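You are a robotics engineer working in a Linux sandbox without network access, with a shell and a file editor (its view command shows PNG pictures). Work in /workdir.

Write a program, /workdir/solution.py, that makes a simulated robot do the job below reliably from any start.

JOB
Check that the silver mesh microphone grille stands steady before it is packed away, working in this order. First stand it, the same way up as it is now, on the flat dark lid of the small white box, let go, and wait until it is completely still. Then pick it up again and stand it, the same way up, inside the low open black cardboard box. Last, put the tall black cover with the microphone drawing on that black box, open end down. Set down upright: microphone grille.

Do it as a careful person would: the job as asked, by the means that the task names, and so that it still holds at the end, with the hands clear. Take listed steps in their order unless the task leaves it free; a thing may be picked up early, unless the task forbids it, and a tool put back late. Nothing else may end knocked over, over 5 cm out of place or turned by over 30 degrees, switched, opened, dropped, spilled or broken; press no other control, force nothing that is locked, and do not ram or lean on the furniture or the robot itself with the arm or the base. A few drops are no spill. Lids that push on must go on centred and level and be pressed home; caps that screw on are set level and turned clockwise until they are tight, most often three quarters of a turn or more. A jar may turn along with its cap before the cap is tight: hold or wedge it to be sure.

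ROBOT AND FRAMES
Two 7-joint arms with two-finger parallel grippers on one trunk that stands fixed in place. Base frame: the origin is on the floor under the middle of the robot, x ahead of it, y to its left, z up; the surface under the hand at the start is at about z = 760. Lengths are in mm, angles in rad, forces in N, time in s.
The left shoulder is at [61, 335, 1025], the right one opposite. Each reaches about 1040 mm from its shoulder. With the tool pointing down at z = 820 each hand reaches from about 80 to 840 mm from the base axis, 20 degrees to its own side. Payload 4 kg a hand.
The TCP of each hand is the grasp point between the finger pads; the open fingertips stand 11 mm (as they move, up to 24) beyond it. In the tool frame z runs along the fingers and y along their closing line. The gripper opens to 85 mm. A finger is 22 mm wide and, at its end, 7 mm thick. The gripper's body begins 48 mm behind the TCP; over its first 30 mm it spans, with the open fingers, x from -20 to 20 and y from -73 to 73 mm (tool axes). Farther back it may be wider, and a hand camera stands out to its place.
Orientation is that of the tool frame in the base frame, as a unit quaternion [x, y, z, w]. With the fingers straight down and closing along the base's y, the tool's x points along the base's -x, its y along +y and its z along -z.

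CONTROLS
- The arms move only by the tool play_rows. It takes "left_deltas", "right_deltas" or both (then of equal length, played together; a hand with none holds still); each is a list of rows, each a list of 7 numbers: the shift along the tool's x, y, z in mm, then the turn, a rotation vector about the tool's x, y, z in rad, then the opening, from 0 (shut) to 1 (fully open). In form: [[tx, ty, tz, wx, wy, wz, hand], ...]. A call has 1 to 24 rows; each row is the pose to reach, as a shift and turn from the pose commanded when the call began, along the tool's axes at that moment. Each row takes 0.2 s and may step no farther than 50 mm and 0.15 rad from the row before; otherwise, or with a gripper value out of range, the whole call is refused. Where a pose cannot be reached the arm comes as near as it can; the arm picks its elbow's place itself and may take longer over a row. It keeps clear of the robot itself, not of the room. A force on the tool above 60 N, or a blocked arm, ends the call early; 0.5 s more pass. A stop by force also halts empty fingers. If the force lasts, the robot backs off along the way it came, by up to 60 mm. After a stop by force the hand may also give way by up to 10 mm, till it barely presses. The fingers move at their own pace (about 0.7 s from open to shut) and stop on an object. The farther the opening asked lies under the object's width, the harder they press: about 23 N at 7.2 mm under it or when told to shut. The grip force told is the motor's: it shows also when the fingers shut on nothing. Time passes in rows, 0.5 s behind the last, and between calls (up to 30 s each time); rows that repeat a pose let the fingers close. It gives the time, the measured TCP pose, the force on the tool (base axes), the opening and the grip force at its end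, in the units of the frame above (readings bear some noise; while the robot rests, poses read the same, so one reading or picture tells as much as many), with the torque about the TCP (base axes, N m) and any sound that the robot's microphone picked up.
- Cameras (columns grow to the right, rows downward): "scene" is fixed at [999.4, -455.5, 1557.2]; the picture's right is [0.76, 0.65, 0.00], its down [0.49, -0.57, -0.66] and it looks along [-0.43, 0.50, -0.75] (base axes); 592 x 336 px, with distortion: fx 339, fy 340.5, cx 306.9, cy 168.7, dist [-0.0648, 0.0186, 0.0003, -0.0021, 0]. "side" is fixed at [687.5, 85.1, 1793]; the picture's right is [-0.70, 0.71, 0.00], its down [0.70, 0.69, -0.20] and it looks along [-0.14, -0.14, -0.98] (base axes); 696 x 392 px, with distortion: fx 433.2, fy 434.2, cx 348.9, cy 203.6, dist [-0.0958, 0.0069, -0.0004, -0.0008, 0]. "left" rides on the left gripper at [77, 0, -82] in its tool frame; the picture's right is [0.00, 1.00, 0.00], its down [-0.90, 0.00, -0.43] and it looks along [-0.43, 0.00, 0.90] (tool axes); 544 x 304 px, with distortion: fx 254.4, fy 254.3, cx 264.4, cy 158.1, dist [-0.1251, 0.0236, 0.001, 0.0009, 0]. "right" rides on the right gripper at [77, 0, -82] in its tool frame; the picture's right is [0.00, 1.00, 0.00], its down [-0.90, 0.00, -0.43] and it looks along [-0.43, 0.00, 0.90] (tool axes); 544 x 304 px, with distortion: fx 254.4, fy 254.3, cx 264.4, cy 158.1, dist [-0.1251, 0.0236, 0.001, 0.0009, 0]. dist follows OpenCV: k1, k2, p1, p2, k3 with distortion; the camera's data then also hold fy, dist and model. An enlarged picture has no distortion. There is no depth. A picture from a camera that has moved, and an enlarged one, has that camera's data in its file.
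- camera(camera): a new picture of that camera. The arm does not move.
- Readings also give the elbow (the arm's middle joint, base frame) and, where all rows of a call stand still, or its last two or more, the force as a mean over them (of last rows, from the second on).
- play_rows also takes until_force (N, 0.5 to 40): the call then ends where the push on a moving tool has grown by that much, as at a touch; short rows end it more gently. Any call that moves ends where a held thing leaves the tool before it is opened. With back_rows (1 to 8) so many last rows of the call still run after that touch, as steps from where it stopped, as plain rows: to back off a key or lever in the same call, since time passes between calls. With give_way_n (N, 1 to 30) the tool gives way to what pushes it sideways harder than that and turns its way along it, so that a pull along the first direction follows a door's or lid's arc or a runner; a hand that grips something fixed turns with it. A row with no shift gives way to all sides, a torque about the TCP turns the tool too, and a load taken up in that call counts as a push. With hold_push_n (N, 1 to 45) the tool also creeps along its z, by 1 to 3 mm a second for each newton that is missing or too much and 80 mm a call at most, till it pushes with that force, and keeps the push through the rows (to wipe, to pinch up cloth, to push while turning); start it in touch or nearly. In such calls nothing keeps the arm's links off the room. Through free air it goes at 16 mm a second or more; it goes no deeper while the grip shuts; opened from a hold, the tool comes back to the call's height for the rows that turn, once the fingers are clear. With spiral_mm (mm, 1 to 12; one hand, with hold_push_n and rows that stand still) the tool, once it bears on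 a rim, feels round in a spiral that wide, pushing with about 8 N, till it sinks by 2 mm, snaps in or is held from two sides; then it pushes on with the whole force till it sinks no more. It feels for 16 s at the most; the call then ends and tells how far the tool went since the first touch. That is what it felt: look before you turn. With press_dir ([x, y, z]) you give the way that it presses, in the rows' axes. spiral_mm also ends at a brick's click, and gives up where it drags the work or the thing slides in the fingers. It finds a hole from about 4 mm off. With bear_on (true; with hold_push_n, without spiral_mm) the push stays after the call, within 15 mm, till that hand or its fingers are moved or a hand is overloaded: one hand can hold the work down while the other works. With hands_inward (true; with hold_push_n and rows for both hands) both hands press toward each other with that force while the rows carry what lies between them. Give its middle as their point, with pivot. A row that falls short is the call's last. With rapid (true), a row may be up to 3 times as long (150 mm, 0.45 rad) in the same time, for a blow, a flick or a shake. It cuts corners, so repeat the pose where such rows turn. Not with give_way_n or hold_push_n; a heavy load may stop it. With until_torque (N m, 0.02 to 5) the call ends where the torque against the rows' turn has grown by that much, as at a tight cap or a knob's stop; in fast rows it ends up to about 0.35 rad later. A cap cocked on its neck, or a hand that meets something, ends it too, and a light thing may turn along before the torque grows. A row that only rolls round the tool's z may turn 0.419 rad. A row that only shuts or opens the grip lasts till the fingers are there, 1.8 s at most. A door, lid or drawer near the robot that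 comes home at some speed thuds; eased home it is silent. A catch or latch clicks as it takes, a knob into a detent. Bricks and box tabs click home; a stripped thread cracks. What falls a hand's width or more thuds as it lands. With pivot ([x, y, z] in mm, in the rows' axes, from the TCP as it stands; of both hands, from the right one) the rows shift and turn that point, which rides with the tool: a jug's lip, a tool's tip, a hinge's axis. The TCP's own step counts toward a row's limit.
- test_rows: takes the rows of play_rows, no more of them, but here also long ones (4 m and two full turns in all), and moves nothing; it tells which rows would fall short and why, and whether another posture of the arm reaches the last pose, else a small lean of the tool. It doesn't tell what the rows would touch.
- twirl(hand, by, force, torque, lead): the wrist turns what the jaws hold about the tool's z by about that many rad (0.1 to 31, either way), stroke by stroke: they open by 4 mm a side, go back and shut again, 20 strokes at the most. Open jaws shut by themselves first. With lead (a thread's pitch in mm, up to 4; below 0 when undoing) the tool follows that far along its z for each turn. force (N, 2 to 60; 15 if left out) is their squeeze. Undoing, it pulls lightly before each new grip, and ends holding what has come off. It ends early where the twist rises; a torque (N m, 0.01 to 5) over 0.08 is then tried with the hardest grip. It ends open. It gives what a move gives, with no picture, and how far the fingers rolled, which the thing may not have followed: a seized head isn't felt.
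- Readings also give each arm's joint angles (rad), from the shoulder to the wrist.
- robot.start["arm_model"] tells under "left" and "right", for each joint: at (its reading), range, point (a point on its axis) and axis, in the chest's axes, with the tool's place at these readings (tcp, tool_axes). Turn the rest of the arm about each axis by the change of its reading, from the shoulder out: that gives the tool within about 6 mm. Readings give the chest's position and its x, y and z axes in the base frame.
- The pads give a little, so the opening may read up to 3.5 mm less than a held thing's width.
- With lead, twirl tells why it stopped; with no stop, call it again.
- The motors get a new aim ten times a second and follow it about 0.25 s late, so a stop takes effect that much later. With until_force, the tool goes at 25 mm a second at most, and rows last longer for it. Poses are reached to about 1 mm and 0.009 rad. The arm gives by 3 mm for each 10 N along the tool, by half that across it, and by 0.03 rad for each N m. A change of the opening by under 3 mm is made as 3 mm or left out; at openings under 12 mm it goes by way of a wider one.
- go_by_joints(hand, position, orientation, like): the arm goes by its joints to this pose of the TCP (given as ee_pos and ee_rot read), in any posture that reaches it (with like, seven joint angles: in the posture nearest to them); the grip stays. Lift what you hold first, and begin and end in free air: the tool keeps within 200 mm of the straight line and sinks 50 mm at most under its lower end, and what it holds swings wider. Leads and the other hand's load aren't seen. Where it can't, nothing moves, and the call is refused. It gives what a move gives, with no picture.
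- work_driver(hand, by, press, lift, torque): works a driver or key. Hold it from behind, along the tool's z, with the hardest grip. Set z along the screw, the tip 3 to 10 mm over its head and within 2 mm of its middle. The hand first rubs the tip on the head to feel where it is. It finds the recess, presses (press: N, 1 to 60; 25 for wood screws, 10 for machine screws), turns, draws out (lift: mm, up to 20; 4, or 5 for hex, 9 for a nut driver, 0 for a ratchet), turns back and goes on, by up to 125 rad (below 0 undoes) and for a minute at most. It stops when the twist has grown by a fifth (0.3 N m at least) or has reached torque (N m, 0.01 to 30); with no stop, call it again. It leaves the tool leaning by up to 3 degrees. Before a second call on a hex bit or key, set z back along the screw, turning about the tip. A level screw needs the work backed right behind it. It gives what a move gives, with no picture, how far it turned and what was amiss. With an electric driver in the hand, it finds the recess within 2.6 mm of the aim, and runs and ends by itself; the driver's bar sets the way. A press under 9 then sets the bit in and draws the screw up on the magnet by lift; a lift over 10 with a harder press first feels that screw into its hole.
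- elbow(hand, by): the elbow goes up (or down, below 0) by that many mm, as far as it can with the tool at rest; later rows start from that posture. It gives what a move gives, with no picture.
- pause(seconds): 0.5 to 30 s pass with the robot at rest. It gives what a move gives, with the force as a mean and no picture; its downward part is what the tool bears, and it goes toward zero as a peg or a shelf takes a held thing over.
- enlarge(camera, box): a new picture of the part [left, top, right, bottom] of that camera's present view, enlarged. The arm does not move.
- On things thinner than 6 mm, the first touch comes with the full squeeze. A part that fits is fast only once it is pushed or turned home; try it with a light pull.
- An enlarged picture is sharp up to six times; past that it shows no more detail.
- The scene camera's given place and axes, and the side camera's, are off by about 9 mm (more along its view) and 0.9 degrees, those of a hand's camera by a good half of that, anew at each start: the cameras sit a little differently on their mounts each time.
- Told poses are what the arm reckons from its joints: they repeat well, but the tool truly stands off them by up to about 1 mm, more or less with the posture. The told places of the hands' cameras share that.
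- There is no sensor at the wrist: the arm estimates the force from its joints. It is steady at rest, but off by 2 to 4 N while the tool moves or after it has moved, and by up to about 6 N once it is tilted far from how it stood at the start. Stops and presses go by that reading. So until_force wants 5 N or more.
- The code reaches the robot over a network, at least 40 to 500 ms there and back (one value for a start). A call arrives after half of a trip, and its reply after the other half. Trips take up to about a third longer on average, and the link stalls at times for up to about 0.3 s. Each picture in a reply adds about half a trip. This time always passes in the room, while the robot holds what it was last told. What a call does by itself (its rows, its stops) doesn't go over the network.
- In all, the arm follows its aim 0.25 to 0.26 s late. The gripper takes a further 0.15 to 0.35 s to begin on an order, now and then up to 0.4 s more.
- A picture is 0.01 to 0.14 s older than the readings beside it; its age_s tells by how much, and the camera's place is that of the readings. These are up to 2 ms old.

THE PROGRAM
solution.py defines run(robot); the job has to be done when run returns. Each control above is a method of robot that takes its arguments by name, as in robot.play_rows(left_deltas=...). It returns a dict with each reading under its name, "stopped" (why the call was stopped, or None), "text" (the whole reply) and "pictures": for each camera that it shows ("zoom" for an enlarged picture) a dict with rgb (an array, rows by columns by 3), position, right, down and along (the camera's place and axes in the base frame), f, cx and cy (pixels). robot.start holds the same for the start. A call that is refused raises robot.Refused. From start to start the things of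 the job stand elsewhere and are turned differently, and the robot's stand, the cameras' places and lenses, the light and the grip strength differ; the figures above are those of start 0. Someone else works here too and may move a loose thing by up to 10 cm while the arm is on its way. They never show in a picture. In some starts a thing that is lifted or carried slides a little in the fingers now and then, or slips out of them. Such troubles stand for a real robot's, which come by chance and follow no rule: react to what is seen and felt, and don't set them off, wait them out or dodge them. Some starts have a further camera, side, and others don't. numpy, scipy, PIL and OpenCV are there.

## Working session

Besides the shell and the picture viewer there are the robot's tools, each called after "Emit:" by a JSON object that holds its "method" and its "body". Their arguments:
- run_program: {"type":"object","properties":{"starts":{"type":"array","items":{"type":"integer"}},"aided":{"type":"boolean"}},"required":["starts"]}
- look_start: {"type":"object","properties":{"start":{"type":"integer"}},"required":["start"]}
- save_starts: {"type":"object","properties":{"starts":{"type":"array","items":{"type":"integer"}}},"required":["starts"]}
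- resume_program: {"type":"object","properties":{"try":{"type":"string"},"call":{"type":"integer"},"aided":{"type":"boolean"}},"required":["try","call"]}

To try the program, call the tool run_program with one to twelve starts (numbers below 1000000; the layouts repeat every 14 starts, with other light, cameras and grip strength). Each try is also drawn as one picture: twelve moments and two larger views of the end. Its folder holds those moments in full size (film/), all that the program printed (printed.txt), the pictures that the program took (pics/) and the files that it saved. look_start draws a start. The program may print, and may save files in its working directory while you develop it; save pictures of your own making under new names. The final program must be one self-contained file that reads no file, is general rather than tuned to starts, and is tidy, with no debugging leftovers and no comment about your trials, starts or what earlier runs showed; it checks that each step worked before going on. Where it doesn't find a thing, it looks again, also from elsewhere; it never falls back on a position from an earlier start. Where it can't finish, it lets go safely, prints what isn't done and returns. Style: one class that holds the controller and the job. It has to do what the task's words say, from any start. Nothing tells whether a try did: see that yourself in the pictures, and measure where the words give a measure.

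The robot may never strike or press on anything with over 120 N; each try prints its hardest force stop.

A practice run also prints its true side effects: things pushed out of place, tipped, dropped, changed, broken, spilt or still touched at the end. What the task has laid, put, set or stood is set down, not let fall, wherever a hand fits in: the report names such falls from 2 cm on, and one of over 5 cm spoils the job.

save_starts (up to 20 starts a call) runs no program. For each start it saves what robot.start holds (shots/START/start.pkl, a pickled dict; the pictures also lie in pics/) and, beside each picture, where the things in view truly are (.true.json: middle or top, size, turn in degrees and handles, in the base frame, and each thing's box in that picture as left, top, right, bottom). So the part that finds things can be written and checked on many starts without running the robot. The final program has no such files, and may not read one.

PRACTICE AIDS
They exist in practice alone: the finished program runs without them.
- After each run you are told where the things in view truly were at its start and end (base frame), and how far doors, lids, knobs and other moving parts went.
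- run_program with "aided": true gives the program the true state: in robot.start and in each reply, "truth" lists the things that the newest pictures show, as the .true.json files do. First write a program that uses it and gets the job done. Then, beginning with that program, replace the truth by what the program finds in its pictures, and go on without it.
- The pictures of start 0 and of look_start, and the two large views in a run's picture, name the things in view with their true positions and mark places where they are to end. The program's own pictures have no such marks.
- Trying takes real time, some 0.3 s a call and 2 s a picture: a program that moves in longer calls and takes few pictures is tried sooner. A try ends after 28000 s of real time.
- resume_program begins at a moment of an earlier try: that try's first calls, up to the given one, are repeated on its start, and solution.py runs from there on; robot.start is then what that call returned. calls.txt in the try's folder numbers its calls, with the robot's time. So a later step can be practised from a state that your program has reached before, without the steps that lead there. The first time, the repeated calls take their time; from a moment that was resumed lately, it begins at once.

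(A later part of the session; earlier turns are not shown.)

```bash
cd /workdir && cat src/d_robot.py
```

```text
# ---------------------------------------------------------------- the arm and its grasps

SHOULDER = np.array([61.0, 335.0, 1025.0])
UPPER_ARM, FOREARM, HAND = 421.0, 314.0, 310.0
FULLY_OPEN = 85.0
CRUISE = 970.0
FAR_SIDE = 640.0
TILTS = (55, 60, 50, 65, 45, 70)
BOX_FLOOR = 4.0
BAND = 24.0
FALL_HEIGHTS = np.array([0, 17, 34, 51])
SEAT_HEIGHT = {WHITE_BOX.name: WHITE_BOX.size[2], BLACK_BOX.name: BOX_FLOOR}
DESK_MIDDLE, DESK_REACH = np.array([610.0, 20.0, DESK]), (450, 420)
LOOKOUTS = (((420, 150, 1090), -110, 20), ((380, 20, 1080), -55, 35), ((370, 130, 1070), 15, 30),
            ((640, -130, 1020), -5, 55), ((600, 40, 1040), -25, 52))
HAND_OUTLINE = np.array([(0, y, z) for z, half in ((20, 42), (-20, 50), (-50, 70), (-80, 70), (-120, 45), (-170, 45))
                         for y in (-half, 0, half)])


def strain(tool):
    """Zero where the left arm, elbow up, holds this tool pose with ease and safety; else roughly by how much not."""
    wrist = apply(tool, (0, 0, -HAND))
    span = np.linalg.norm(wrist - SHOULDER)
    out = (wrist - SHOULDER) / span
    raised = (UP - out * out[2]) / np.linalg.norm(out[:2])
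    along = (UPPER_ARM ** 2 - FOREARM ** 2 + span ** 2) / (2 * span)
    forearm = (span - along) * out - raised * np.sqrt(max(0, UPPER_ARM ** 2 - along ** 2))
    bend = np.degrees(np.arccos(forearm @ tool[:3, 2] / np.linalg.norm(forearm)))
    askew = abs(heading_of(tool) - bearing(tool)) if place(tool)[0] > FAR_SIDE + 80 else 0
    excess = (span - 715, 300 - span, 190 - wrist[0], 3 * (bend - 100), 3 * (abs(heading_of(tool) + 60) - 95),
              3 * (askew - 30))
    return np.maximum(excess, 0).sum()


def clearance(tool, thing, at):
    """About how near the hand comes to a box."""
    outside = np.abs(apply(inverse(at) @ tool, HAND_OUTLINE) - thing.size[2] / 2 * UP) - thing.size / 2 - 20 * UP
    return np.linalg.norm(np.maximum(outside, 0), axis=1).min()


def standoff(tool, back, up, right=0):
    """A pose drawn back from another, along its level heading."""
    return shifted(tool, apply(level((0, 0, 0), heading_of(tool)), (-back, -right, up)))


def close_by(a, b):
    return np.linalg.norm((place(a) - place(b))[:2]) < 170 and np.linalg.norm(turn_between(a, b)) < 30


def facing_away(at):
    """The same box pose, with its x axis pointing away from the shoulder."""
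    return at if at[:3, 0] @ (place(at) - SHOULDER) > 0 else at @ level((0, 0, 0), 180)


def bearing(at):
    """The heading from the shoulder to a pose."""
    dx, dy, _ = place(at) - SHOULDER
    return np.degrees(np.arctan2(dy, dx))


def band_grasp(tilt):
    """The tool's pose, in the grille's frame, with the pads on its widest part."""
    return aimed((0, 0, BAND - 1), 0, tilt) @ pose((0, 0, -8.7))


def collar_grasp(tilt):
    """The pads on the grille's collar, their lowest corners at its lower edge."""
    return aimed((1, 0, 47), 0, tilt) @ pose((11, 0, -23.7))


def cover_grasp(tilt):
    """The pads on the cover's sides, reaching over its near top edge."""
    return aimed((-COVER.size[0] / 2, 0, COVER.size[2]), 0, tilt) @ pose((0, 0, 26))


class GrillePacker:
    """The controller and the job.  A step that goes wrong raises RuntimeError and is tried anew."""

    def __init__(self, robot):
        self.robot = robot
        self.state = dict(robot.start)
        self.aim = {hand: self.tool(hand) for hand in ('left', 'right')}
        self.opening = FULLY_OPEN
        self.first_picture = robot.start['pictures']['left']
        first_view = make_view(self.first_picture, pose())
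        blank_fingers(first_view, self.tool(), self.state['left_grip_width'])
        self.mount = inverse(self.tool()) @ first_view.told
        self.mount_error = pose()
        self.desk_tint = first_view.desk_tone[1]
        self.calibration_views = [first_view]
        self.overview = []
        self.known = {}
        self.unsettled = set()
        self.load = None
        self.troubles = RuntimeError, ValueError, robot.Refused

    # ------------------------------------------------------------ moving

    def call(self, control, **arguments):
        reply = getattr(self.robot, control)(**arguments)
        self.state.update(reply)
        return reply

    def tool(self, hand='left'):
        return pose(self.state[hand + '_ee_pos'], np.degrees(Rotation.from_quat(self.state[hand + '_ee_rot']).as_rotvec()))

    def rows(self, poses, hand='left'):
        opening = self.opening / FULLY_OPEN if hand == 'left' else 1.0
        aim = self.aim[hand]
        return {hand + '_deltas': [np.r_[place(inverse(aim) @ p), np.radians(turn_between(aim, p)), opening].tolist()
                                   for p in poses]}

    def try_move(self, target, step=40, turn=7, hand='left', **options):
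        """Goes straight to a pose, so many mm and degrees a row at most; tells whether it got there."""
        start = self.aim[hand]
        count = int(np.ceil(max(apart(start, target) / step, np.linalg.norm(turn_between(start, target)) / turn, 1)))
        way = [between(start, target, (i + 1) / count) for i in range(count)]
        for first in range(0, count, 24):
            leg = way[first:first + 24]
            stopped = self.call('play_rows', **self.rows(leg, hand), **options)['stopped']
            if not stopped and apart(self.tool(hand), leg[-1]) > 2.5:
                self.call('pause', seconds=1)
            tool = self.tool(hand)
            if stopped or apart(tool, leg[-1]) > 4 or np.linalg.norm(turn_between(tool, leg[-1])) > 2:
                self.aim[hand] = tool
                return False
            self.aim[hand] = between(leg[-1], tool, 0.4)
        return True

    def move(self, target, **options):
        if not self.try_move(target, **options) and (self.state['stopped'] or not self.try_move(target, **options)):
            raise RuntimeError('the hand did not get through: %s' % (self.state['stopped'] or 'out of reach'))

    def grip(self, opening):
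        self.opening = opening
        self.call('play_rows', **self.rows([self.aim['left']]))
        return self.state['left_grip_width']

    def rise(self, height=CRUISE):
        """Goes up to a height, and a little back where straight up is out of reach."""
        aim = self.aim['left']
        climb = height - place(aim)[2]
        if climb > 2:
            self.try_move(min((standoff(aim, back * climb, climb) for back in (0, 0.15, 0.3)), key=strain))
            if self.state['stopped']:
                raise RuntimeError('the hand did not get up: %s' % self.state['stopped'])

    def carry(self, target):
        """Goes up, across and down to a pose; unless it is close by, over all that stands on the desk."""
        start = self.aim['left']
        height = max(place(start)[2], place(target)[2], 0 if close_by(start, target) else CRUISE)
        self.rise(height)
        step = self.load.pace if self.load else 30
        self.move(shifted(target, (height - place(target)[2]) * UP), step=step, turn=6)
        if place(target)[2] < height - 2:
            self.move(target, step=step)

    def swing(self, target):
        """Takes the empty hand to a pose, the arm ending with elbow up and wrist unwound."""
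        if strain(target) > 25:
            raise RuntimeError('the place is out of safe reach')
        if close_by(self.aim['left'], target):
            return self.carry(target)
        self.withdraw()
        over = standoff(target, max(place(target)[0] - FAR_SIDE, 0), max(CRUISE + 20 - place(target)[2], 0))
        like = [-np.radians(bearing(over @ pose((0, 0, -HAND)))), 0.6, 0, 1.7, 0, 0, 0]
        try:
            self.call('go_by_joints', hand='left', position=place(over).tolist(), like=like,
                      orientation=Rotation.from_matrix(over[:3, :3]).as_quat().tolist())
            self.aim['left'] = self.tool()
        except self.robot.Refused:
            self.move(over)
        if apart(self.aim['left'], target) > 3:
            self.move(target)

    def withdraw(self):
        """Takes the hand up, and back from the crowded far side of the desk."""
        self.rise()
        x, _, z = place(self.aim['left'])
        if x > FAR_SIDE + 20:
            self.move(shifted(self.aim['left'], (FAR_SIDE - x, 0.4 * (x - FAR_SIDE), max(CRUISE + 20 - z, 0))))

    # ------------------------------------------------------------ looking

    def look(self, points=None, at_load=False):
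        """A view from the hand, enlarged round the given points; fingers and load are left out, unless looked at."""
        width, height = self.first_picture['rgb'].shape[1::-1]
        half = np.array([width, height]) / 2
        zoom = 1
        if points is not None:
            points = apply(inverse(self.tool() @ self.mount @ self.mount_error), points)
            pixels = cv2.projectPoints(points, np.zeros(3), np.zeros(3), lens_of(self.first_picture),
                                       np.array(self.first_picture['dist']))[0][:, 0]
            zoom = np.clip(np.min(2 * half / (np.ptp(pixels, axis=0) * 1.15 + 10)), 1, 6)
        if zoom < 1.3:
            picture = self.call('camera', camera='left')['pictures']['left']
        else:
            middle = np.clip((pixels.min(0) + pixels.max(0)) / 2, half / zoom, 2 * half - half / zoom)
            box = [int(n) for n in (*(middle - half / zoom), *(middle + half / zoom))]
            picture = self.call('enlarge', camera='left', box=box)['pictures']['zoom']
        view = make_view(picture, self.mount_error, self.desk_tint)
        if not at_load:
            blank_fingers(view, self.tool(), self.state['left_grip_width'])
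            if self.load:
                blank(view, apply(self.tool() @ self.load.held, self.load.thing.edges.reshape(-1, 3) * 1.04))
        return view

    def calibrate(self, views):
        self.calibration_views += views
        self.mount_error = mount_error(self.calibration_views)
        for view in self.calibration_views:
            view.camera = view.told @ self.mount_error

    def survey(self, sidestep=0):
        self.overview = [] if self.known or sidestep else self.calibration_views[:1]
        self.grip(FULLY_OPEN)
        views = []
        for position, heading, tilt in LOOKOUTS:
            self.swing(aimed(np.add(position, (0, sidestep, 0)), heading, tilt))
            views.append(self.look())
        self.overview += views
        self.calibrate(views if len(self.calibration_views) < 12 else [])

    def examine(self, thing, guess):
        """Measures a thing in a close view of where it is thought to be; its pose, or None."""
        view = self.look(apply(guess, thing.corners))
        found = refine_widely(thing, guess, [view], np.array([1.5, 1.5, 0, 0, 0, 0 if thing.round else 1.5]), 4)
        found = refine_grille(found, view) if thing is GRILLE else found
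        if not recognised(thing, found, view):
            return None
        self.known[thing.name] = found
        return found

    def spot(self, thing, guess, reach=120):
        """Looks from where the hand is for a thing within reach of a guess; its pose, or None."""
        if thing is COVER and lean_of(guess) > 1:
            return self.examine(thing, guess)
        heights = FALL_HEIGHTS + DESK - place(guess)[2] if thing is GRILLE and thing.name in self.unsettled else 0
        for candidate in candidates(thing, [self.look()], place(guess), (reach, reach), 6, heights)[:3]:
            turn = (heading_of(candidate) - heading_of(guess) + 90) % 180 - 90
            found = self.examine(thing, level(place(candidate), heading_of(guess) + (0 if thing.round else turn)))
            if found is not None:
                return found
        return None

    def search(self, thing):
        """Looks the whole desk over, from ever other places, until the thing is recognised."""
        for sidestep in (0, 60, -60):
            if sidestep or not self.overview:
                self.survey(sidestep)
            heights = FALL_HEIGHTS if thing is GRILLE and (sidestep or thing.name in self.unsettled) else 0
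            for guess in candidates(thing, self.overview, DESK_MIDDLE, DESK_REACH, 8, heights)[:4]:
                view = max(self.overview[-len(LOOKOUTS):], key=lambda v: edge_merit(thing, guess[None], [v])[0])
                self.swing(view.told @ inverse(self.mount))
                found = self.spot(thing, guess, 18)
                if found is not None:
                    return found
        raise RuntimeError('the %s was not found' % thing.name)

    def find(self, thing, viewpoint):
        """Goes to viewpoint(the thing's pose) and measures the thing from there."""
        guess = self.known.get(thing.name)
        for _ in range(4):
            guess = self.search(thing) if guess is None else guess
            self.swing(viewpoint(guess))
            found = self.spot(thing, guess)
            if found is None:
                self.overview = []
            elif apart(found, guess) < 15:
                return found
            guess = found
        raise RuntimeError('the %s does not stay in sight' % thing.name)

    def fit_load(self, thing, guess):
        """Close views of a thing in the fingers, and the pose that fits them best."""
        views = [self.look(apply(guess, part), at_load=True) for part in (thing.corners, *thing.details)]
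        freedom = np.array([1.5, 0.7, 1.5, 0, 2, 0 if thing.round else 0.5])
        found = refine_widely(thing, guess, views, freedom, (3, 1, 3, 1, 4, 1))
        if match(thing, found, views[0])[1] < 0.9 * thing.least_clarity:
            raise RuntimeError('the %s does not show in the fingers' % thing.name)
        return views, refine(thing, found, views, freedom / 2)

    def still_holds(self):
        return abs(self.state['left_grip_width'] - self.load.width) < 6 and self.state['left_grasp_force'] > 1.5

    def check_load(self):
        """Tells where the load is, allowing for any slide in the fingers since it was taken."""
        load = self.load
        for _ in range(2):
            if not self.still_holds():
                raise RuntimeError('the %s slipped out' % load.thing.name)
            guess = self.tool() @ load.held @ load.fit_bias
            views, found = self.fit_load(load.thing, guess)
            if shift_in_view(load.thing, guess, found, views[0]) < (1.1 if load.thing.round else 1.5):
                break
            load.held = inverse(self.tool()) @ found @ inverse(load.fit_bias)
        return self.tool() @ load.held

    # ------------------------------------------------------------ picking and placing

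    def take(self, thing, at, grasp, opening, width, squeeze, release, pace):
        """Picks up the thing standing at a pose, looking again at each stage of the way down."""
        self.grip(opening)
        for back, up in ((10, 50), (0, 0), (0, 0)):
            self.move(standoff(at @ grasp, back, up), step=30 if up else 10, **({} if up else {'until_force': 10}))
            before, at = at, self.examine(thing, at)
            if at is None or apart(at, before) > 12:
                raise RuntimeError('the %s has moved' % thing.name)
            if not up and apart(at, before) < 2:
                break
        if abs(self.grip(width - squeeze) - width) > 2.5 or self.state['left_grasp_force'] < 2:
            raise RuntimeError('the %s is not gripped' % thing.name)
        at = shifted(at, -place(inverse(self.tool()) @ at)[1] * self.tool()[:3, 1])
        views, fit = self.fit_load(thing, at)
        at = refine(thing, at, views, (1.5, 0.7, 0, 0, 0, 0 if thing.round else 0.5))
        self.load = SimpleNamespace(thing=thing, held=inverse(self.tool()) @ at, fit_bias=inverse(at) @ fit,
                                    width=width, origin=at, release=release, pace=pace)
        self.move(shifted(self.aim['left'], 11 * UP), step=6)
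        if place(self.check_load())[2] < place(at)[2] + 4:
            raise RuntimeError('the %s did not come up' % thing.name)

    def holding(self, at):
        """The tool pose that puts the load at a pose."""
        return at @ inverse(self.load.held)

    def glance(self, box, goal, back, up, right):
        """Measures a box anew, from a place where the load does not hide it."""
        self.carry(standoff(self.holding(goal), back, up, right))
        self.check_load()
        at = self.spot(box, self.known[box.name])
        if at is None:
            raise RuntimeError('the %s is gone from its place' % box.name)
        return at

    def still_there(self, box):
        """Tells whether what shows of a box beside the load is where it was."""
        at = self.known[box.name]
        view = self.look(apply(at, box.corners))
        seen = refine(box, at, [view], (1.5, 1.5, 0, 0, 0, 0.7))
        return recognised(box, seen, view, 0.12) and apart(seen, at) < 3

    def confirm(self, box, goal_on, height):
        """The grille's goal on a box, once the box has been seen twice in the same place."""
        at = self.known[box.name]
        if apart(self.tool(), at) < 200 and self.still_there(box):
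            return goal_on(at)
        for _ in range(4):
            self.carry(standoff(self.holding(goal_on(at)), 80, height))
            self.check_load()
            if self.still_there(box):
                return goal_on(at)
            before, at = at, self.glance(box, goal_on(at), 130, height + 30, 110)
            if apart(at, before) < 3:
                return goal_on(at)
        raise RuntimeError('the %s keeps moving' % box.name)

    def set_down(self, at, height):
        """Lowers the grille from some height over its place till it is felt to stand there, and lets go."""
        over = shifted(at, height * UP)
        for _ in range(3):
            self.carry(self.holding(over))
            if apart(self.check_load(), over) > 2.5:
                self.move(self.holding(over), step=5, turn=2)
            if self.try_move(self.holding(shifted(at, 11 * UP)), step=10, turn=3, until_force=8):
                self.check_load()
                if self.try_move(self.holding(shifted(at, -9 * UP)), step=2.5, turn=2, until_force=5):
                    continue
            felt = self.check_load()
            if abs(place(felt)[2] - place(at)[2]) < 5 and lean_of(felt) < 10:
                return self.let_go(level(place(felt), heading_of(at)))
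        raise RuntimeError('the grille did not come down on its place')

    def let_go(self, at):
        self.known[self.load.thing.name] = at
        self.grip(self.load.release)
        self.load = None
        self.move(shifted(self.aim['left'], 25 * UP), step=8)

    # ------------------------------------------------------------ the job

    def rests_at(self, box, grille):
        """Tells whether the grille is on the white box's lid, or on the black box's floor."""
        x, y, z = np.abs(apply(inverse(self.known[box.name]) @ grille, BAND * UP) - (SEAT_HEIGHT[box.name] + BAND) * UP)
        return x < box.size[0] / 2 - 15 and y < box.size[1] / 2 - 15 and z < 12

    def stands_at(self, box, grille):
        return grille is not None and self.rests_at(box, grille) and lean_of(grille) < 8

    def plan_grille(self, at, grasp, goal):
        """The grille's pose, turned to the heading best for taking it to a goal, and the grasp."""
        def cost(option):
            heading, tilt = option
            tool = turned(at, heading) @ grasp(tilt)
            crowding = sum(max(0, 30 - clearance(tool, thing, self.known[thing.name])) for thing in in_the_way)
            strains = strain(tool) + strain(standoff(tool, 50, CRUISE - place(tool)[2])) + strain(goal @ grasp(tilt))
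            return 5 * strains + 10 * crowding + abs(heading - heading_of(goal)) + 3 * abs(tilt - TILTS[0])

        boxes = WHITE_BOX, BLACK_BOX
        in_the_way = (COVER,) if any(self.rests_at(box, at) for box in boxes) else (COVER, *boxes)
        heading, tilt = min(product(heading_of(goal) + np.arange(-130, 70, 10), TILTS), key=cost)
        return turned(at, heading), grasp(tilt)

    def find_grille(self, goal):
        def viewpoint(at):
            tool = np.matmul(*self.plan_grille(at, band_grasp, goal))
            return standoff(tool, 50, CRUISE - 15 - place(tool)[2])

        at = self.find(GRILLE, viewpoint)
        if self.stands_at(BLACK_BOX, at):
            at[2, 3] = DESK + BOX_FLOOR
        return at

    def take_grille(self, at, goal, by_collar):
        """Takes the grille by its widest part, or by its collar, which leaves the fingers above the black box."""
        if by_collar:
            self.take(GRILLE, *self.plan_grille(at, collar_grasp, goal), 48, width=31.4, squeeze=4, release=38.4, pace=5)
        else:
            self.take(GRILLE, *self.plan_grille(at, band_grasp, goal), 66, width=47.4, squeeze=4, release=64.4, pace=28)
        self.unsettled.discard(GRILLE.name)

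    def find_box(self, box):
        return self.find(box, lambda at: standoff(aimed(place(at), bearing(at), TILTS[0]), 100, 180))

    def stand_on_lid(self):
        def on_lid(box):
            return level(place(box) + WHITE_BOX.size[2] * UP, bearing(box))

        goal = on_lid(self.find_box(WHITE_BOX))
        self.calibrate([self.look()])
        at = self.find_grille(goal)
        self.take_grille(at, goal, by_collar=self.rests_at(BLACK_BOX, at))
        self.set_down(self.confirm(WHITE_BOX, on_lid, 35), 25)
        self.move(standoff(self.aim['left'], 40, 40), step=20)
        self.wait_till_still(self.known[GRILLE.name])

    def wait_till_still(self, goal):
        before = None
        for _ in range(8):
            self.call('pause', seconds=2)
            now = self.spot(GRILLE, goal, 36)
            if not self.stands_at(WHITE_BOX, now):
                break
            if before is not None and apart(before, now) < 0.4:
                return
            before = now
        raise RuntimeError('the grille does not stand still on the lid')

    def stand_in_box(self):
        def in_box(box):
            return facing_away(box) @ pose((-15, 0, BOX_FLOOR))

        goal = in_box(self.find_box(BLACK_BOX))
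        at = self.find_grille(goal)
        inside = self.rests_at(BLACK_BOX, at)
        if not inside and not self.stands_at(WHITE_BOX, at):
            self.stand_on_lid()
            at = self.find_grille(goal)
        self.take_grille(at, goal, by_collar=True)
        goal = goal if inside else self.confirm(BLACK_BOX, in_box, 60)
        self.set_down(goal, max(place(self.tool() @ self.load.held)[2] - place(goal)[2], 12))
        self.grip(FULLY_OPEN)
        self.find_box(BLACK_BOX)
        self.calibrate([self.look()])
        if not self.stands_at(BLACK_BOX, self.spot(GRILLE, self.known[GRILLE.name], 36)):
            raise RuntimeError('the grille does not stand in the black box')

    def plan_cover(self, at, box):
        """The cover's pose, turned to the end best for taking it to the box, and the grasp."""
        def cost(option):
            grasp = cover_grasp(option[1])
            tool = option[0] @ grasp
            strains = strain(tool) + strain(standoff(tool, 20, 120)) + strain(shifted(box @ grasp, 70 * UP))
            return strains + abs(option[1] - TILTS[0])

        at, tilt = min(product((at, at @ level((0, 0, 0), 180)), TILTS), key=cost)
        return at, cover_grasp(tilt)

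    def covered(self):
        """Tells whether the cover stands level and all the way down where the black box is."""
        box = facing_away(self.known[BLACK_BOX.name])
        seat = box @ pose(BOX_FLOOR * UP)
        self.swing(standoff(seat @ cover_grasp(TILTS[0]), 50, 95))
        view = self.look(apply(seat, COVER.corners))
        cover = refine_widely(COVER, seat, [view], np.array([3, 2, 2, 1, 1, 1.5]), 2)
        top = apply(inverse(seat) @ cover, COVER.size[2] * UP) - COVER.size[2] * UP
        open_box = refine(BLACK_BOX, box, [view], (4, 4, 0, 0, 0, 2))
        still_open = match(BLACK_BOX, open_box, view)[1] > match(COVER, cover, view)[1] - 0.15
        return (recognised(COVER, cover, view) and not still_open
                and np.all(np.abs(top) < (15, 12, 6)) and lean_of(cover) < 5)

    def cover_box(self):
        if COVER.name not in self.unsettled:
            self.find_box(BLACK_BOX)
        elif apart(self.known[COVER.name], self.known[BLACK_BOX.name]) < 60 and self.covered():
            return
        else:
            self.survey()
            self.known[COVER.name] = fallen_cover(self.known[COVER.name], self.overview)
        box = facing_away(self.known[BLACK_BOX.name])
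        found = self.find(COVER, lambda at: standoff(np.matmul(*self.plan_cover(at, box)), 20, 120))
        self.take(COVER, *self.plan_cover(found, box), FULLY_OPEN, width=70.2, squeeze=2.7, release=FULLY_OPEN, pace=22)
        for tries in range(4):
            seen = self.glance(BLACK_BOX, box, 100, 100, 210)
            if tries or apart(seen, box) > 4:
                box = facing_away(seen)
            self.carry(standoff(self.holding(box), 100, 100))
            self.check_load()
            self.move(self.holding(shifted(box, 72 * UP)), step=self.load.pace)
            if self.fit_cover(box):
                break
            self.move(shifted(self.aim['left'], (place(box)[2] + 72 - place(self.check_load())[2]) * UP), step=8)
        else:
            raise RuntimeError('the cover does not go over the box')
        self.unsettled.add(COVER.name)
        self.let_go(box)
        if not self.covered():
            raise RuntimeError('the cover does not sit on the box')

    def fit_cover(self, box):
        """Hooks the leaning cover over a corner of the box, levels it and slides it home; tells whether it went."""
        corner = np.array([-56, -31, 0.0])

        def at(x, y, z, roll=0, pitch=0):
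            return self.holding(box @ pose(corner + (x, y, BLACK_BOX.size[2] + z), (roll, -pitch, 0)) @ pose(-corner))

        self.move(at(-4, -3, 9, 7, 4), step=8, turn=2)
        self.check_load()
        held = self.load.held
        for stage in ((-4, -3, -5, 7, 4), (3, -3, -5, 7, 4), (2.5, -3, -5, 7), (2.5, 3, -5, 7), (2.2, 2.4, -5), (2, 2, -16)):
            if not self.try_move(at(*stage), step=2.5, turn=1, until_force=7):
                return False
        self.check_load()
        if apart(held, self.load.held) > 4:
            return False
        self.try_move(at(2, 2, BOX_FLOOR - BLACK_BOX.size[2] - 4), step=4, turn=1, until_force=6)
        return place(self.check_load())[2] < DESK + BOX_FLOOR + 3

    def recover(self):
        """Puts a load that is still held back where it stood, or notes where it was lost, and takes the hand clear."""
        self.call('pause', seconds=1)
        if self.load and self.still_holds():
            origin = self.load.origin
            with suppress(RuntimeError):
                if np.linalg.norm(place(self.tool() @ self.load.held)[:2] - place(origin)[:2]) > 15:
                    self.carry(self.holding(shifted(origin, 40 * UP)))
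                self.try_move(self.holding(shifted(origin, -UP)), step=5, turn=3, until_force=6)
                self.let_go(origin)
        if self.load:
            lost = self.tool() @ self.load.held
            self.known[self.load.thing.name] = level((*place(lost)[:2], DESK + FALL_HEIGHTS.mean()), heading_of(lost))
            self.unsettled.add(self.load.thing.name)
        self.load = None
        self.grip(max(self.opening, min(self.state['left_grip_width'] + 7, FULLY_OPEN)))
        self.try_move(shifted(self.aim['left'], 30 * UP), step=10)
        self.grip(FULLY_OPEN)

    def attempt(self, step):
        for _ in range(5):
            try:
                step()
                return True
            except self.troubles as trouble:
                print('Setback:', trouble)
                with suppress(*self.troubles):
                    self.recover()
        return False

    def prepare(self):
        self.move(aimed((420, -400, 1330), 160, -45), hand='right')
        for thing in (WHITE_BOX, BLACK_BOX, COVER, GRILLE):
            if thing.name not in self.known:
                self.search(thing)

    def run(self):
        steps = ((self.prepare, 'finding the things'),
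                 (self.stand_on_lid, 'standing the grille on the white box'),
                 (self.stand_in_box, 'standing the grille in the black box'),
                 (self.cover_box, 'putting the cover on the black box'))
        for number, (step, _) in enumerate(steps):
            if not self.attempt(step):
                print('Not done:', '; '.join(name for _, name in steps[number:]))
                break
        else:
            print('Done: the grille stood steady and is packed under its cover.')
        with suppress(*self.troubles):
            self.withdraw()


def run(robot):
    GrillePacker(robot).run()
```

```bash
cd /workdir && cat src/a_geometry.py src/b_shapes.py src/c_vision.py
```

```text
"""Stand a microphone grille on a white box, then in its black box, and cover that box.

The left hand does the work and its camera does all the seeing: things are found by fitting
the edges of their known shapes to the pictures.  Lengths are in mm, angles in degrees.
"""
from contextlib import suppress
from itertools import combinations, product
from types import SimpleNamespace

import cv2
import numpy as np
from scipy.optimize import least_squares
from scipy.spatial.transform import Rotation

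UP = np.array([0.0, 0.0, 1.0])
DESK = 760.0


# ---------------------------------------------------------------- poses (4 x 4, base frame)

def pose(position=(0, 0, 0), turn=(0, 0, 0)):
    """Pose(s) from a position and a rotation vector in degrees."""
    position, turn = np.broadcast_arrays(np.asarray(position, float), np.asarray(turn, float))
    result = np.tile(np.eye(4), position.shape[:-1] + (1, 1))
    result[..., :3, :3] = Rotation.from_rotvec(np.radians(turn)).as_matrix()
    result[..., :3, 3] = position
    return result


def level(position, heading):
    """An upright pose whose x axis has that compass heading."""
    return pose(position, np.multiply.outer(heading, UP))


def aimed(position, heading, tilt):
    """A tool pose, camera on top, with the fingers tilted from straight down toward a heading."""
    return level(position, heading) @ pose(turn=(0, -tilt, 0)) @ pose(turn=(180, 0, 0))


def turned(start, heading):
    """The same pose, turned about its own z axis to about that heading."""
    return start @ level((0, 0, 0), heading - heading_of(start))


def shifted(start, shift):
    return pose(shift) @ start


def inverse(p):
    return np.linalg.inv(p)


def place(p):
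    return p[..., :3, 3]


def apply(p, points):
    return np.asarray(points, float) @ p[:3, :3].T + place(p)


def heading_of(p):
    return np.degrees(np.arctan2(p[1, 0], p[0, 0]))


def lean_of(p):
    return np.degrees(np.arccos(np.clip(p[2, 2], -1, 1)))


def apart(a, b):
    return np.linalg.norm(place(a) - place(b))


def turn_between(a, b):
    return np.degrees(Rotation.from_matrix(a[:3, :3].T @ b[:3, :3]).as_rotvec())


def between(a, b, part):
    return shifted(a, part * (place(b) - place(a))) @ pose(turn=part * turn_between(a, b))


# ---------------------------------------------------------------- shapes
# A shape is a set of short edge pieces and of spots of known tone, each with the direction from
# which it can be seen.  Its origin is the middle of its foot, and x runs along its longer side.
# A tone is a range of brightness and of purple tint, in log colours against those of the desk.

ALONG_PIECE = np.linspace(0.1, 0.9, 5)
BRIGHTNESS_AND_TINT = np.array([(1 / 3, 0.5), (1 / 3, -1), (1 / 3, 0.5)], np.float32)
BLACK, DARK = (-3, -0.15, -0.6, 0.15), (-1.6, -0.1, -0.3, 0.15)
MAUVE, WHITE = (-0.7, 0.018, 0.25, 0.1), (0.35, -0.1, 2, 0.1)


def sides(length, width):
    """(first corner, second corner, outward direction) for the four sides of a rectangle."""
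    corners = np.array([(1, -1, 0), (1, 1, 0), (-1, 1, 0), (-1, -1, 0)]) * (length / 2, width / 2, 0)
    outward = np.array([(1, 0, 0), (0, 1, 0), (-1, 0, 0), (0, -1, 0)])
    return zip(corners, np.roll(corners, -1, 0), outward)


def line(a, b, facing, pieces):
    return [(a + np.outer((i + ALONG_PIECE) / pieces, b - a), facing) for i in range(pieces)]


def rectangle(length, width, height, out=0, up=1, pieces=3):
    return [piece for a, b, n in sides(length, width)
            for piece in line(a + height * UP, b + height * UP, out * n + up * UP, pieces)]


def uprights(length, width, height):
    return [piece for a, b, n in sides(length, width) for corner in (a, b)
            for piece in line(corner, corner + height * UP, n - 0.25 * UP, 2)]


def circle(radius, height, out=0, up=1):
    angles = (np.arange(12)[:, None] + ALONG_PIECE) * np.pi / 6
    spokes = np.stack([np.cos(angles), np.sin(angles), 0 * angles], -1)
    return [(radius * s + height * UP, out * s[2] + up * UP) for s in spokes]


def top_spots(length, width, height, tone):
    return [((x * length, y * width, height), UP, tone) for x in (-0.38, 0, 0.38) for y in (-0.33, 0, 0.33)]


def wall_spots(length, width, height, tone, out=1):
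    return [(a + part * (b - a) + height * UP, out * n - 0.35 * UP, tone)
            for a, b, n in sides(length, width) for part in (0.15, 0.38, 0.62, 0.85)]


def shape(name, size, least_clarity, pieces, spots=(), details=()):
    edges, edge_facing = (np.array(part) for part in zip(*pieces))
    spots, spot_facing, tones = (np.reshape([spot[i] for spot in spots], (-1, n)) for i, n in enumerate((3, 3, 4)))
    return SimpleNamespace(name=name, size=np.array(size, float), round=size[0] == size[1],
                           corners=np.array(list(product((-0.5, 0.5), (-0.5, 0.5), (0, 1)))) * size,
                           least_clarity=least_clarity, details=details, edges=edges, edge_facing=edge_facing,
                           spots=spots, spot_facing=spot_facing, tones=tones)


GRILLE = shape('grille', (48, 48, 55), 0.5,
               circle(16.35, 55) + circle(14.25, 55) + circle(14.25, 48, -1, -0.2)
               + circle(16.35, 48, 1, -0.2) + circle(24, 24, 1, 0.3))
WHITE_BOX = shape('white box', (102, 87, 51), 0.4,
                  rectangle(102, 87, 51) + rectangle(90, 78, 0, 1, -0.18),
                  top_spots(102, 87, 51, MAUVE) + wall_spots(96, 81, 18, WHITE))
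BLACK_BOX = shape('black box', (112, 62, 50), 0.58,
                  rectangle(112, 62, 50) + rectangle(106, 56, 50),
                  wall_spots(112, 62, 35, BLACK) + wall_spots(106, 56, 35, BLACK, -1))
COVER = shape('cover', (120, 70, 126), 0.46,
              rectangle(119.4, 69.3, 126, pieces=6) + rectangle(120, 70, 0, 1, -0.2) + uprights(120, 70, 126),
              top_spots(120, 70, 126, DARK),
              [list(product(end, (-35, 35), [126])) for end in ((-60, -35), (25, 60))])


# ---------------------------------------------------------------- seeing

SHARP = 0.5


def lens_of(picture):
    return np.array([[picture['f'], 0, picture['cx']], [0, picture.get('fy', picture['f']), picture['cy']], [0, 0, 1]])


def make_view(picture, mount_error, desk_tint=None):
    """A picture without distortion, in log colours, with its camera's told and true pose."""
    colours = np.log(picture['rgb'].astype(np.float32) + 12)
    lens = lens_of(picture)
    if 'dist' in picture:
        taken, margin = lens, np.array([48, 28])
        lens = taken + np.pad(margin[:, None], ((0, 1), (2, 0)))
        size = tuple(int(n) for n in colours.shape[1::-1] + 2 * margin)
        maps = cv2.initUndistortRectifyMap(taken, np.array(picture['dist']), None, lens, size, cv2.CV_32FC1)
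        colours = sample(colours, maps)
    camera = pose(picture['position'])
    camera[:3, :3] = np.column_stack([picture['right'], picture['down'], picture['along']])
    brightness, tint = (colours @ BRIGHTNESS_AND_TINT).T
    desk_tone = np.array([np.nanpercentile(brightness, 75), np.nanmedian(tint) if desk_tint is None else desk_tint])
    return SimpleNamespace(colours=colours, lens=lens, told=camera, camera=camera @ mount_error,
                           desk_tone=desk_tone, blurred={})


def blank_fingers(view, tool, opening):
    half, tip = opening / 2, 11 + 13 * np.sqrt(1 - min(opening / 85, 1))
    pad = (half, tip + 2), (half + 10, tip + 2), (half, -20), (half + 16, -20)
    link = (half + 22, tip - 32), (half, tip - 40), (75, -55), (half / 2, -55)
    for side in (-1, 1):
        for outline, width in ((pad, 13), (link, 22)):
            blank(view, apply(tool, [(x, side * y, z) for x in (-width, width) for y, z in outline]))


def blank(view, points):
    """Leaves out of a view whatever the hull of these points hides."""
    hull = cv2.convexHull(np.clip(project(view, points), -2e4, 2e4).astype(np.int32))
    hidden = cv2.fillConvexPoly(np.zeros(view.colours.shape[:2], np.uint8), hull, 1)
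    view.colours[hidden > 0] = np.nan


def project(view, points):
    seen = apply(inverse(view.camera), points) @ view.lens.T
    return seen[..., :2] / np.maximum(seen[..., 2:], 1)


def project_all(view, poses, points):
    """Columns and rows (2 x points x poses) at which a thing's points show, for many poses."""
    matrices = (view.lens @ inverse(view.camera)[:3] @ poses).transpose(1, 2, 0).astype(np.float32)
    seen = np.c_[points, np.ones(len(points))].astype(np.float32) @ matrices
    return seen[:2] / np.maximum(seen[2], 1)


def faces_camera(view, poses, points, facing):
    cameras = np.einsum('nji,nj->in', poses[:, :3, :3], place(view.camera) - place(poses))
    return facing @ cameras > np.sum(facing * points, 1, keepdims=True)


def sample(image, pixels):
    """The colours at these columns and rows; NaN outside the picture."""
    return cv2.remap(image, pixels[0], pixels[1], cv2.INTER_LINEAR, borderValue=(np.nan,) * 3)


def blurred(view, sigma):
    if sigma not in view.blurred:
        valid = np.isfinite(view.colours).astype(np.float32)
        total, weight = (cv2.GaussianBlur(a, (0, 0), sigma) for a in (np.nan_to_num(view.colours), valid))
        view.blurred[sigma] = total / np.where(valid > 0, weight, np.nan)
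    return view.blurred[sigma]


def clarity(thing, poses, view, blur):
    """How clear (0 to 1) each edge piece is at each pose; NaN where it cannot be seen."""
    distance = np.linalg.norm(place(poses).mean(0) + thing.size[2] * UP - place(view.camera))
    gap = 2 ** (round(2 * np.log2(max(blur * view.lens[0, 0] / distance, 0.7))) / 2)
    pieces, count = thing.edges.shape[:2]
    pixels = project_all(view, poses, thing.edges.reshape(-1, 3))
    dx, dy = pixels[:, count - 1::count] - pixels[:, ::count]
    across = np.repeat(np.stack([dy, -dx]) * (gap / (np.hypot(dx, dy) + 1e-6)), count, 1)
    image = blurred(view, 0.7 * gap)
    steps = (sample(image, pixels + across) - sample(image, pixels - across)).reshape(pieces, count, -1, 3)
    size = lambda colour: np.sqrt(np.einsum('...i,...i', colour, colour))
    step = steps.mean(1)
    strength, scatter = size(step), size(steps - step[:, None]).mean(1)
    shows = faces_camera(view, poses, thing.edges[:, count // 2], thing.edge_facing)
    return np.where(shows, strength / (strength + scatter + 0.1), np.nan)


def off_tone(thing, poses, view):
    """How far (0 to 1) each spot is from its tone at each pose; NaN where it cannot be seen."""
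    tone = sample(blurred(view, 2.0), project_all(view, poses, thing.spots)) @ BRIGHTNESS_AND_TINT - view.desk_tone
    miss = np.maximum(thing.tones[:, None, :2] - tone, tone - thing.tones[:, None, 2:]) * (4, 50)
    shows = faces_camera(view, poses, thing.spots, thing.spot_facing)
    return np.where(shows, np.clip(np.maximum(miss[..., 0], miss[..., 1]), 0, 1), np.nan)


def total(measure, poses, views):
    parts = np.array_split(poses, 1 + len(poses) // 500)
    return sum(np.concatenate([np.nansum(measure(part, view), 0) for part in parts]) for view in views)


def edge_merit(thing, poses, views, blur=SHARP, by_chance=0.3):
    return total(lambda part, view: clarity(thing, part, view, blur) - by_chance, poses, views)


def tone_merit(thing, poses, views):
    if not len(thing.spots):
        return np.zeros(len(poses))
    return total(lambda part, view: 0.25 - off_tone(thing, part, view), poses, views)


def varied(thing, at, changes):
    """Poses changed by (three shifts, three turns) in the thing's own axes, about the middle of its top."""
    top = pose(thing.size[2] * UP)
    return at @ top @ pose(changes[..., :3], changes[..., 3:]) @ inverse(top)


def refine(thing, guess, views, freedom):
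    """The pose near a guess that fits best; freedom is by how much it may be varied."""
    random = np.random.default_rng(0)
    best, scatter = np.zeros(6), np.diag(np.square(freedom, dtype=float))
    count = 70 * np.count_nonzero(freedom)
    for blur in np.r_[np.geomspace(max(freedom[0] / 2, SHARP), SHARP, 6), [SHARP] * 4]:
        changes = random.multivariate_normal(best, scatter, count)
        elite = changes[np.argsort(-edge_merit(thing, varied(thing, guess, changes), views, blur))[:count // 10]]
        best, scatter = elite.mean(0), 0.3 * scatter + 0.7 * np.cov(elite.T)
    return varied(thing, guess, best)


def refine_widely(thing, guess, views, freedom, factor):
    """Like refine, but a clearly better fit up to factor times as far off wins."""
    changes = np.random.default_rng(0).normal(size=(6000, 6)) * freedom * factor
    poses = varied(thing, guess, changes)
    rivals = poses[np.argsort(-edge_merit(thing, poses, views[:1], thing.size[1] / 45))[:5]]
    fits = np.array([refine(thing, start, views, freedom) for start in (guess, *rivals)])
    merits = edge_merit(thing, fits, views)
    return fits[np.argmax(merits)] if merits.max() > 1.2 * merits[0] else fits[0]


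def refine_grille(at, view):
    """The grille's pose at any height and modest lean, if that fits clearly better than the given."""
    def merit(poses, blur=SHARP):
        possible = (poses[:, 2, 2] > 0.82) & (place(poses)[:, 2] > DESK - 8)
        return np.where(possible, edge_merit(GRILLE, poses, [view], blur), -np.inf)

    random = np.random.default_rng(0)
    sight = apply(at, GRILLE.size[2] * UP) - place(view.camera)
    spread = np.array([3, 3, 6, 14, 14, 0])
    poses = varied(GRILLE, at, random.normal(size=(15000, 6)) * spread * (1, 1, 0, 1, 1, 1))
    poses = shifted(poses, np.outer(random.uniform(-0.3, 0.3, len(poses)), sight))
    fits = np.array([refine(GRILLE, start, [view], spread / 3) for start in poses[np.argsort(-merit(poses, 1))[:8]]])
    best = refine(GRILLE, fits[np.argmax(merit(fits))], [view], spread / 9)
    if merit(best[None])[0] < 1.2 * merit(at[None])[0] or match(GRILLE, best, view)[1] < GRILLE.least_clarity + 0.1:
        return at
    best = straightened(GRILLE, best, 6)
    return best if apart(best, at) > 5 or lean_of(best) > 1 else at


def fallen_cover(near, views):
    """The cover's pose, standing or leaning on other things, about where it was lost."""
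    random = np.random.default_rng(0)
    poses = varied(COVER, near, random.normal(size=(100000, 6)) * (55, 55, 25, 6, 14, 16))
    for blur, kept in ((6, 800), (4, 400), (3, 100), (2, 40)):
        lowest = (poses[:, 2, :3] @ COVER.corners.T).min(1) + place(poses)[:, 2]
        poses = poses[(lowest > DESK - 8) & (lowest < DESK + 60) & (poses[:, 2, 2] > 0.82)]
        best = poses[np.argsort(-edge_merit(COVER, poses, views, blur))[:kept]]
        changes = random.normal(size=(8000 // kept, 6)) * blur * (1, 1, 1, 0.6, 0.6, 0.6)
        poses = varied(COVER, best[:, None], changes).reshape(-1, 4, 4)
    found = straightened(COVER, refine(COVER, best[0], views, (2, 2, 2, 1.5, 1.5, 1.5)), 2.5)
    if lean_of(found) < 1 and place(found)[2] < DESK + 4:
        found[2, 3] = DESK
    return found


def straightened(thing, at, most_lean):
    """Upright, with the top where it is, unless it leans by more than that."""
    top = thing.size[2] * UP
    return level(apply(at, top) - top, heading_of(at)) if lean_of(at) < most_lean else at


def candidates(thing, views, centre, reach, count, heights=0):
    """The most promising upright poses within reach (x, y) of a centre and at such heights over it, best first."""
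    step, by_chance = (3, 0.5) if thing.round else (6, 0.3)
    freedom = np.array([step / 2, step / 2, 0, 0, 0, 0 if thing.round else 5])
    headings = 0 if thing.round else np.arange(-90, 90, 10)
    grid = np.reshape(np.meshgrid(*(np.arange(-r, r + 1, step) for r in reach), heights, headings), (4, -1)).T
    poses = level(centre + grid[:, :3], grid[:, 3])
    scores = tone_merit(thing, poses, views)
    if len(thing.spots):
        likely = np.argsort(-scores)[:len(poses) // 10]
        poses, scores = poses[likely], scores[likely]
    scores += edge_merit(thing, poses, views, 0.55 * step, by_chance)
    nudges = np.unique(list(product((-1, 0, 1), repeat=6)) * freedom * 2 / 3, axis=0)
    poses = varied(thing, poses[np.argsort(-scores)[:400], None], nudges).reshape(-1, 4, 4)
    scores = tone_merit(thing, poses, views) + edge_merit(thing, poses, views, 0.2 * step, by_chance)
    found = []
    for _ in range(count):
        best = poses[np.argmax(scores)]
        scores[np.linalg.norm(place(poses) - place(best), axis=1) < max(1.5 * step, reach[0] / 25)] = -np.inf
        found.append(refine(thing, best, views, freedom / 2))
    found = np.array(found)
    return found[np.argsort(-edge_merit(thing, found, views, SHARP, by_chance) - tone_merit(thing, found, views))]


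def match(thing, at, view):
    """(share of the edges facing the camera that are in sight, their mean clarity, mean tone miss)."""
    edges = clarity(thing, at[None], view, SHARP)
    edges = edges[np.isfinite(edges)]
    facing = faces_camera(view, at[None], thing.edges[:, 2], thing.edge_facing).sum()
    tones = off_tone(thing, at[None], view) if len(thing.spots) else np.zeros(0)
    return (len(edges) / facing, edges.sum() / max(len(edges), 1),
            np.nansum(tones) / max(np.isfinite(tones).sum(), 1))


def recognised(thing, at, view, least_in_sight=0.4):
    in_sight, clear, miss = match(thing, at, view)
    return in_sight > least_in_sight and clear > thing.least_clarity + 0.25 * np.clip(miss - 0.3, 0, 0.4)


def shift_in_view(thing, a, b, view):
    """By how much, across the line of sight, a thing's top differs between two poses."""
    top = thing.edges[thing.edges[..., 2] == thing.size[2]]
    pixels = np.linalg.norm(project(view, apply(a, top)) - project(view, apply(b, top)), axis=1)
    return np.max(pixels * np.linalg.norm(apply(a, top) - place(view.camera), axis=1)) / view.lens[0, 0]


def features(view):
    """Rays (camera axes) and descriptors of a view's distinctive points."""
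    grey = view.colours.mean(2) - view.desk_tone[0]
    mask = cv2.erode(np.isfinite(grey).astype(np.uint8), np.ones((9, 9), np.uint8))
    image = np.clip(170 + 100 * np.nan_to_num(grey), 0, 255).astype(np.uint8)
    keys, marks = cv2.SIFT_create(1500, contrastThreshold=0.015, enable_precise_upscale=True).detectAndCompute(image, mask)
    rays = np.array([(*key.pt, 1) for key in keys]) @ inverse(view.lens).T
    return rays, np.sqrt(marks / marks.sum(1, keepdims=True))


def mount_error(views):
    """How the camera truly sits against its told pose: so that rays to the same points meet."""
    pairs = []
    for (a, (rays_a, marks_a)), (b, (rays_b, marks_b)) in combinations([(v.told, features(v)) for v in views], 2):
        same = [(m.queryIdx, m.trainIdx) for m, other in cv2.BFMatcher().knnMatch(marks_a, marks_b, k=2)
                if m.distance < 0.8 * other.distance]
        if len(same) > 5 and apart(a, b) > 15:
            pairs.append((a, b, rays_a[np.array(same)[:, 0]], rays_b[np.array(same)[:, 1]]))

    def misses(x):
        error, result = pose(x[:3], x[3:]), []
        for a, b, rays_a, rays_b in pairs:
            a, b = a @ error, b @ error
            rays_a, rays_b = rays_a @ a[:3, :3].T, rays_b @ b[:3, :3].T
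            plane_a, plane_b = (np.cross(place(b) - place(a), rays) for rays in (rays_a, rays_b))
            result.append(np.sum(plane_a * rays_b, 1) / np.sqrt(np.sum(plane_a ** 2 + plane_b ** 2, 1)))
        return np.concatenate(result) * views[0].lens[0, 0]

    x, likely = np.zeros(6), np.array([5, 5, 5, 0.6, 0.6, 0.6])
    for pixels in (4, 1.5, 0.5, 0.25):
        kept = np.abs(misses(x)) < 4 * pixels
        x = least_squares(lambda x: np.r_[misses(x)[kept], x / likely * pixels], x,
                          loss='cauchy', f_scale=pixels, x_scale=likely).x
    return pose(x[:3], x[3:])
```

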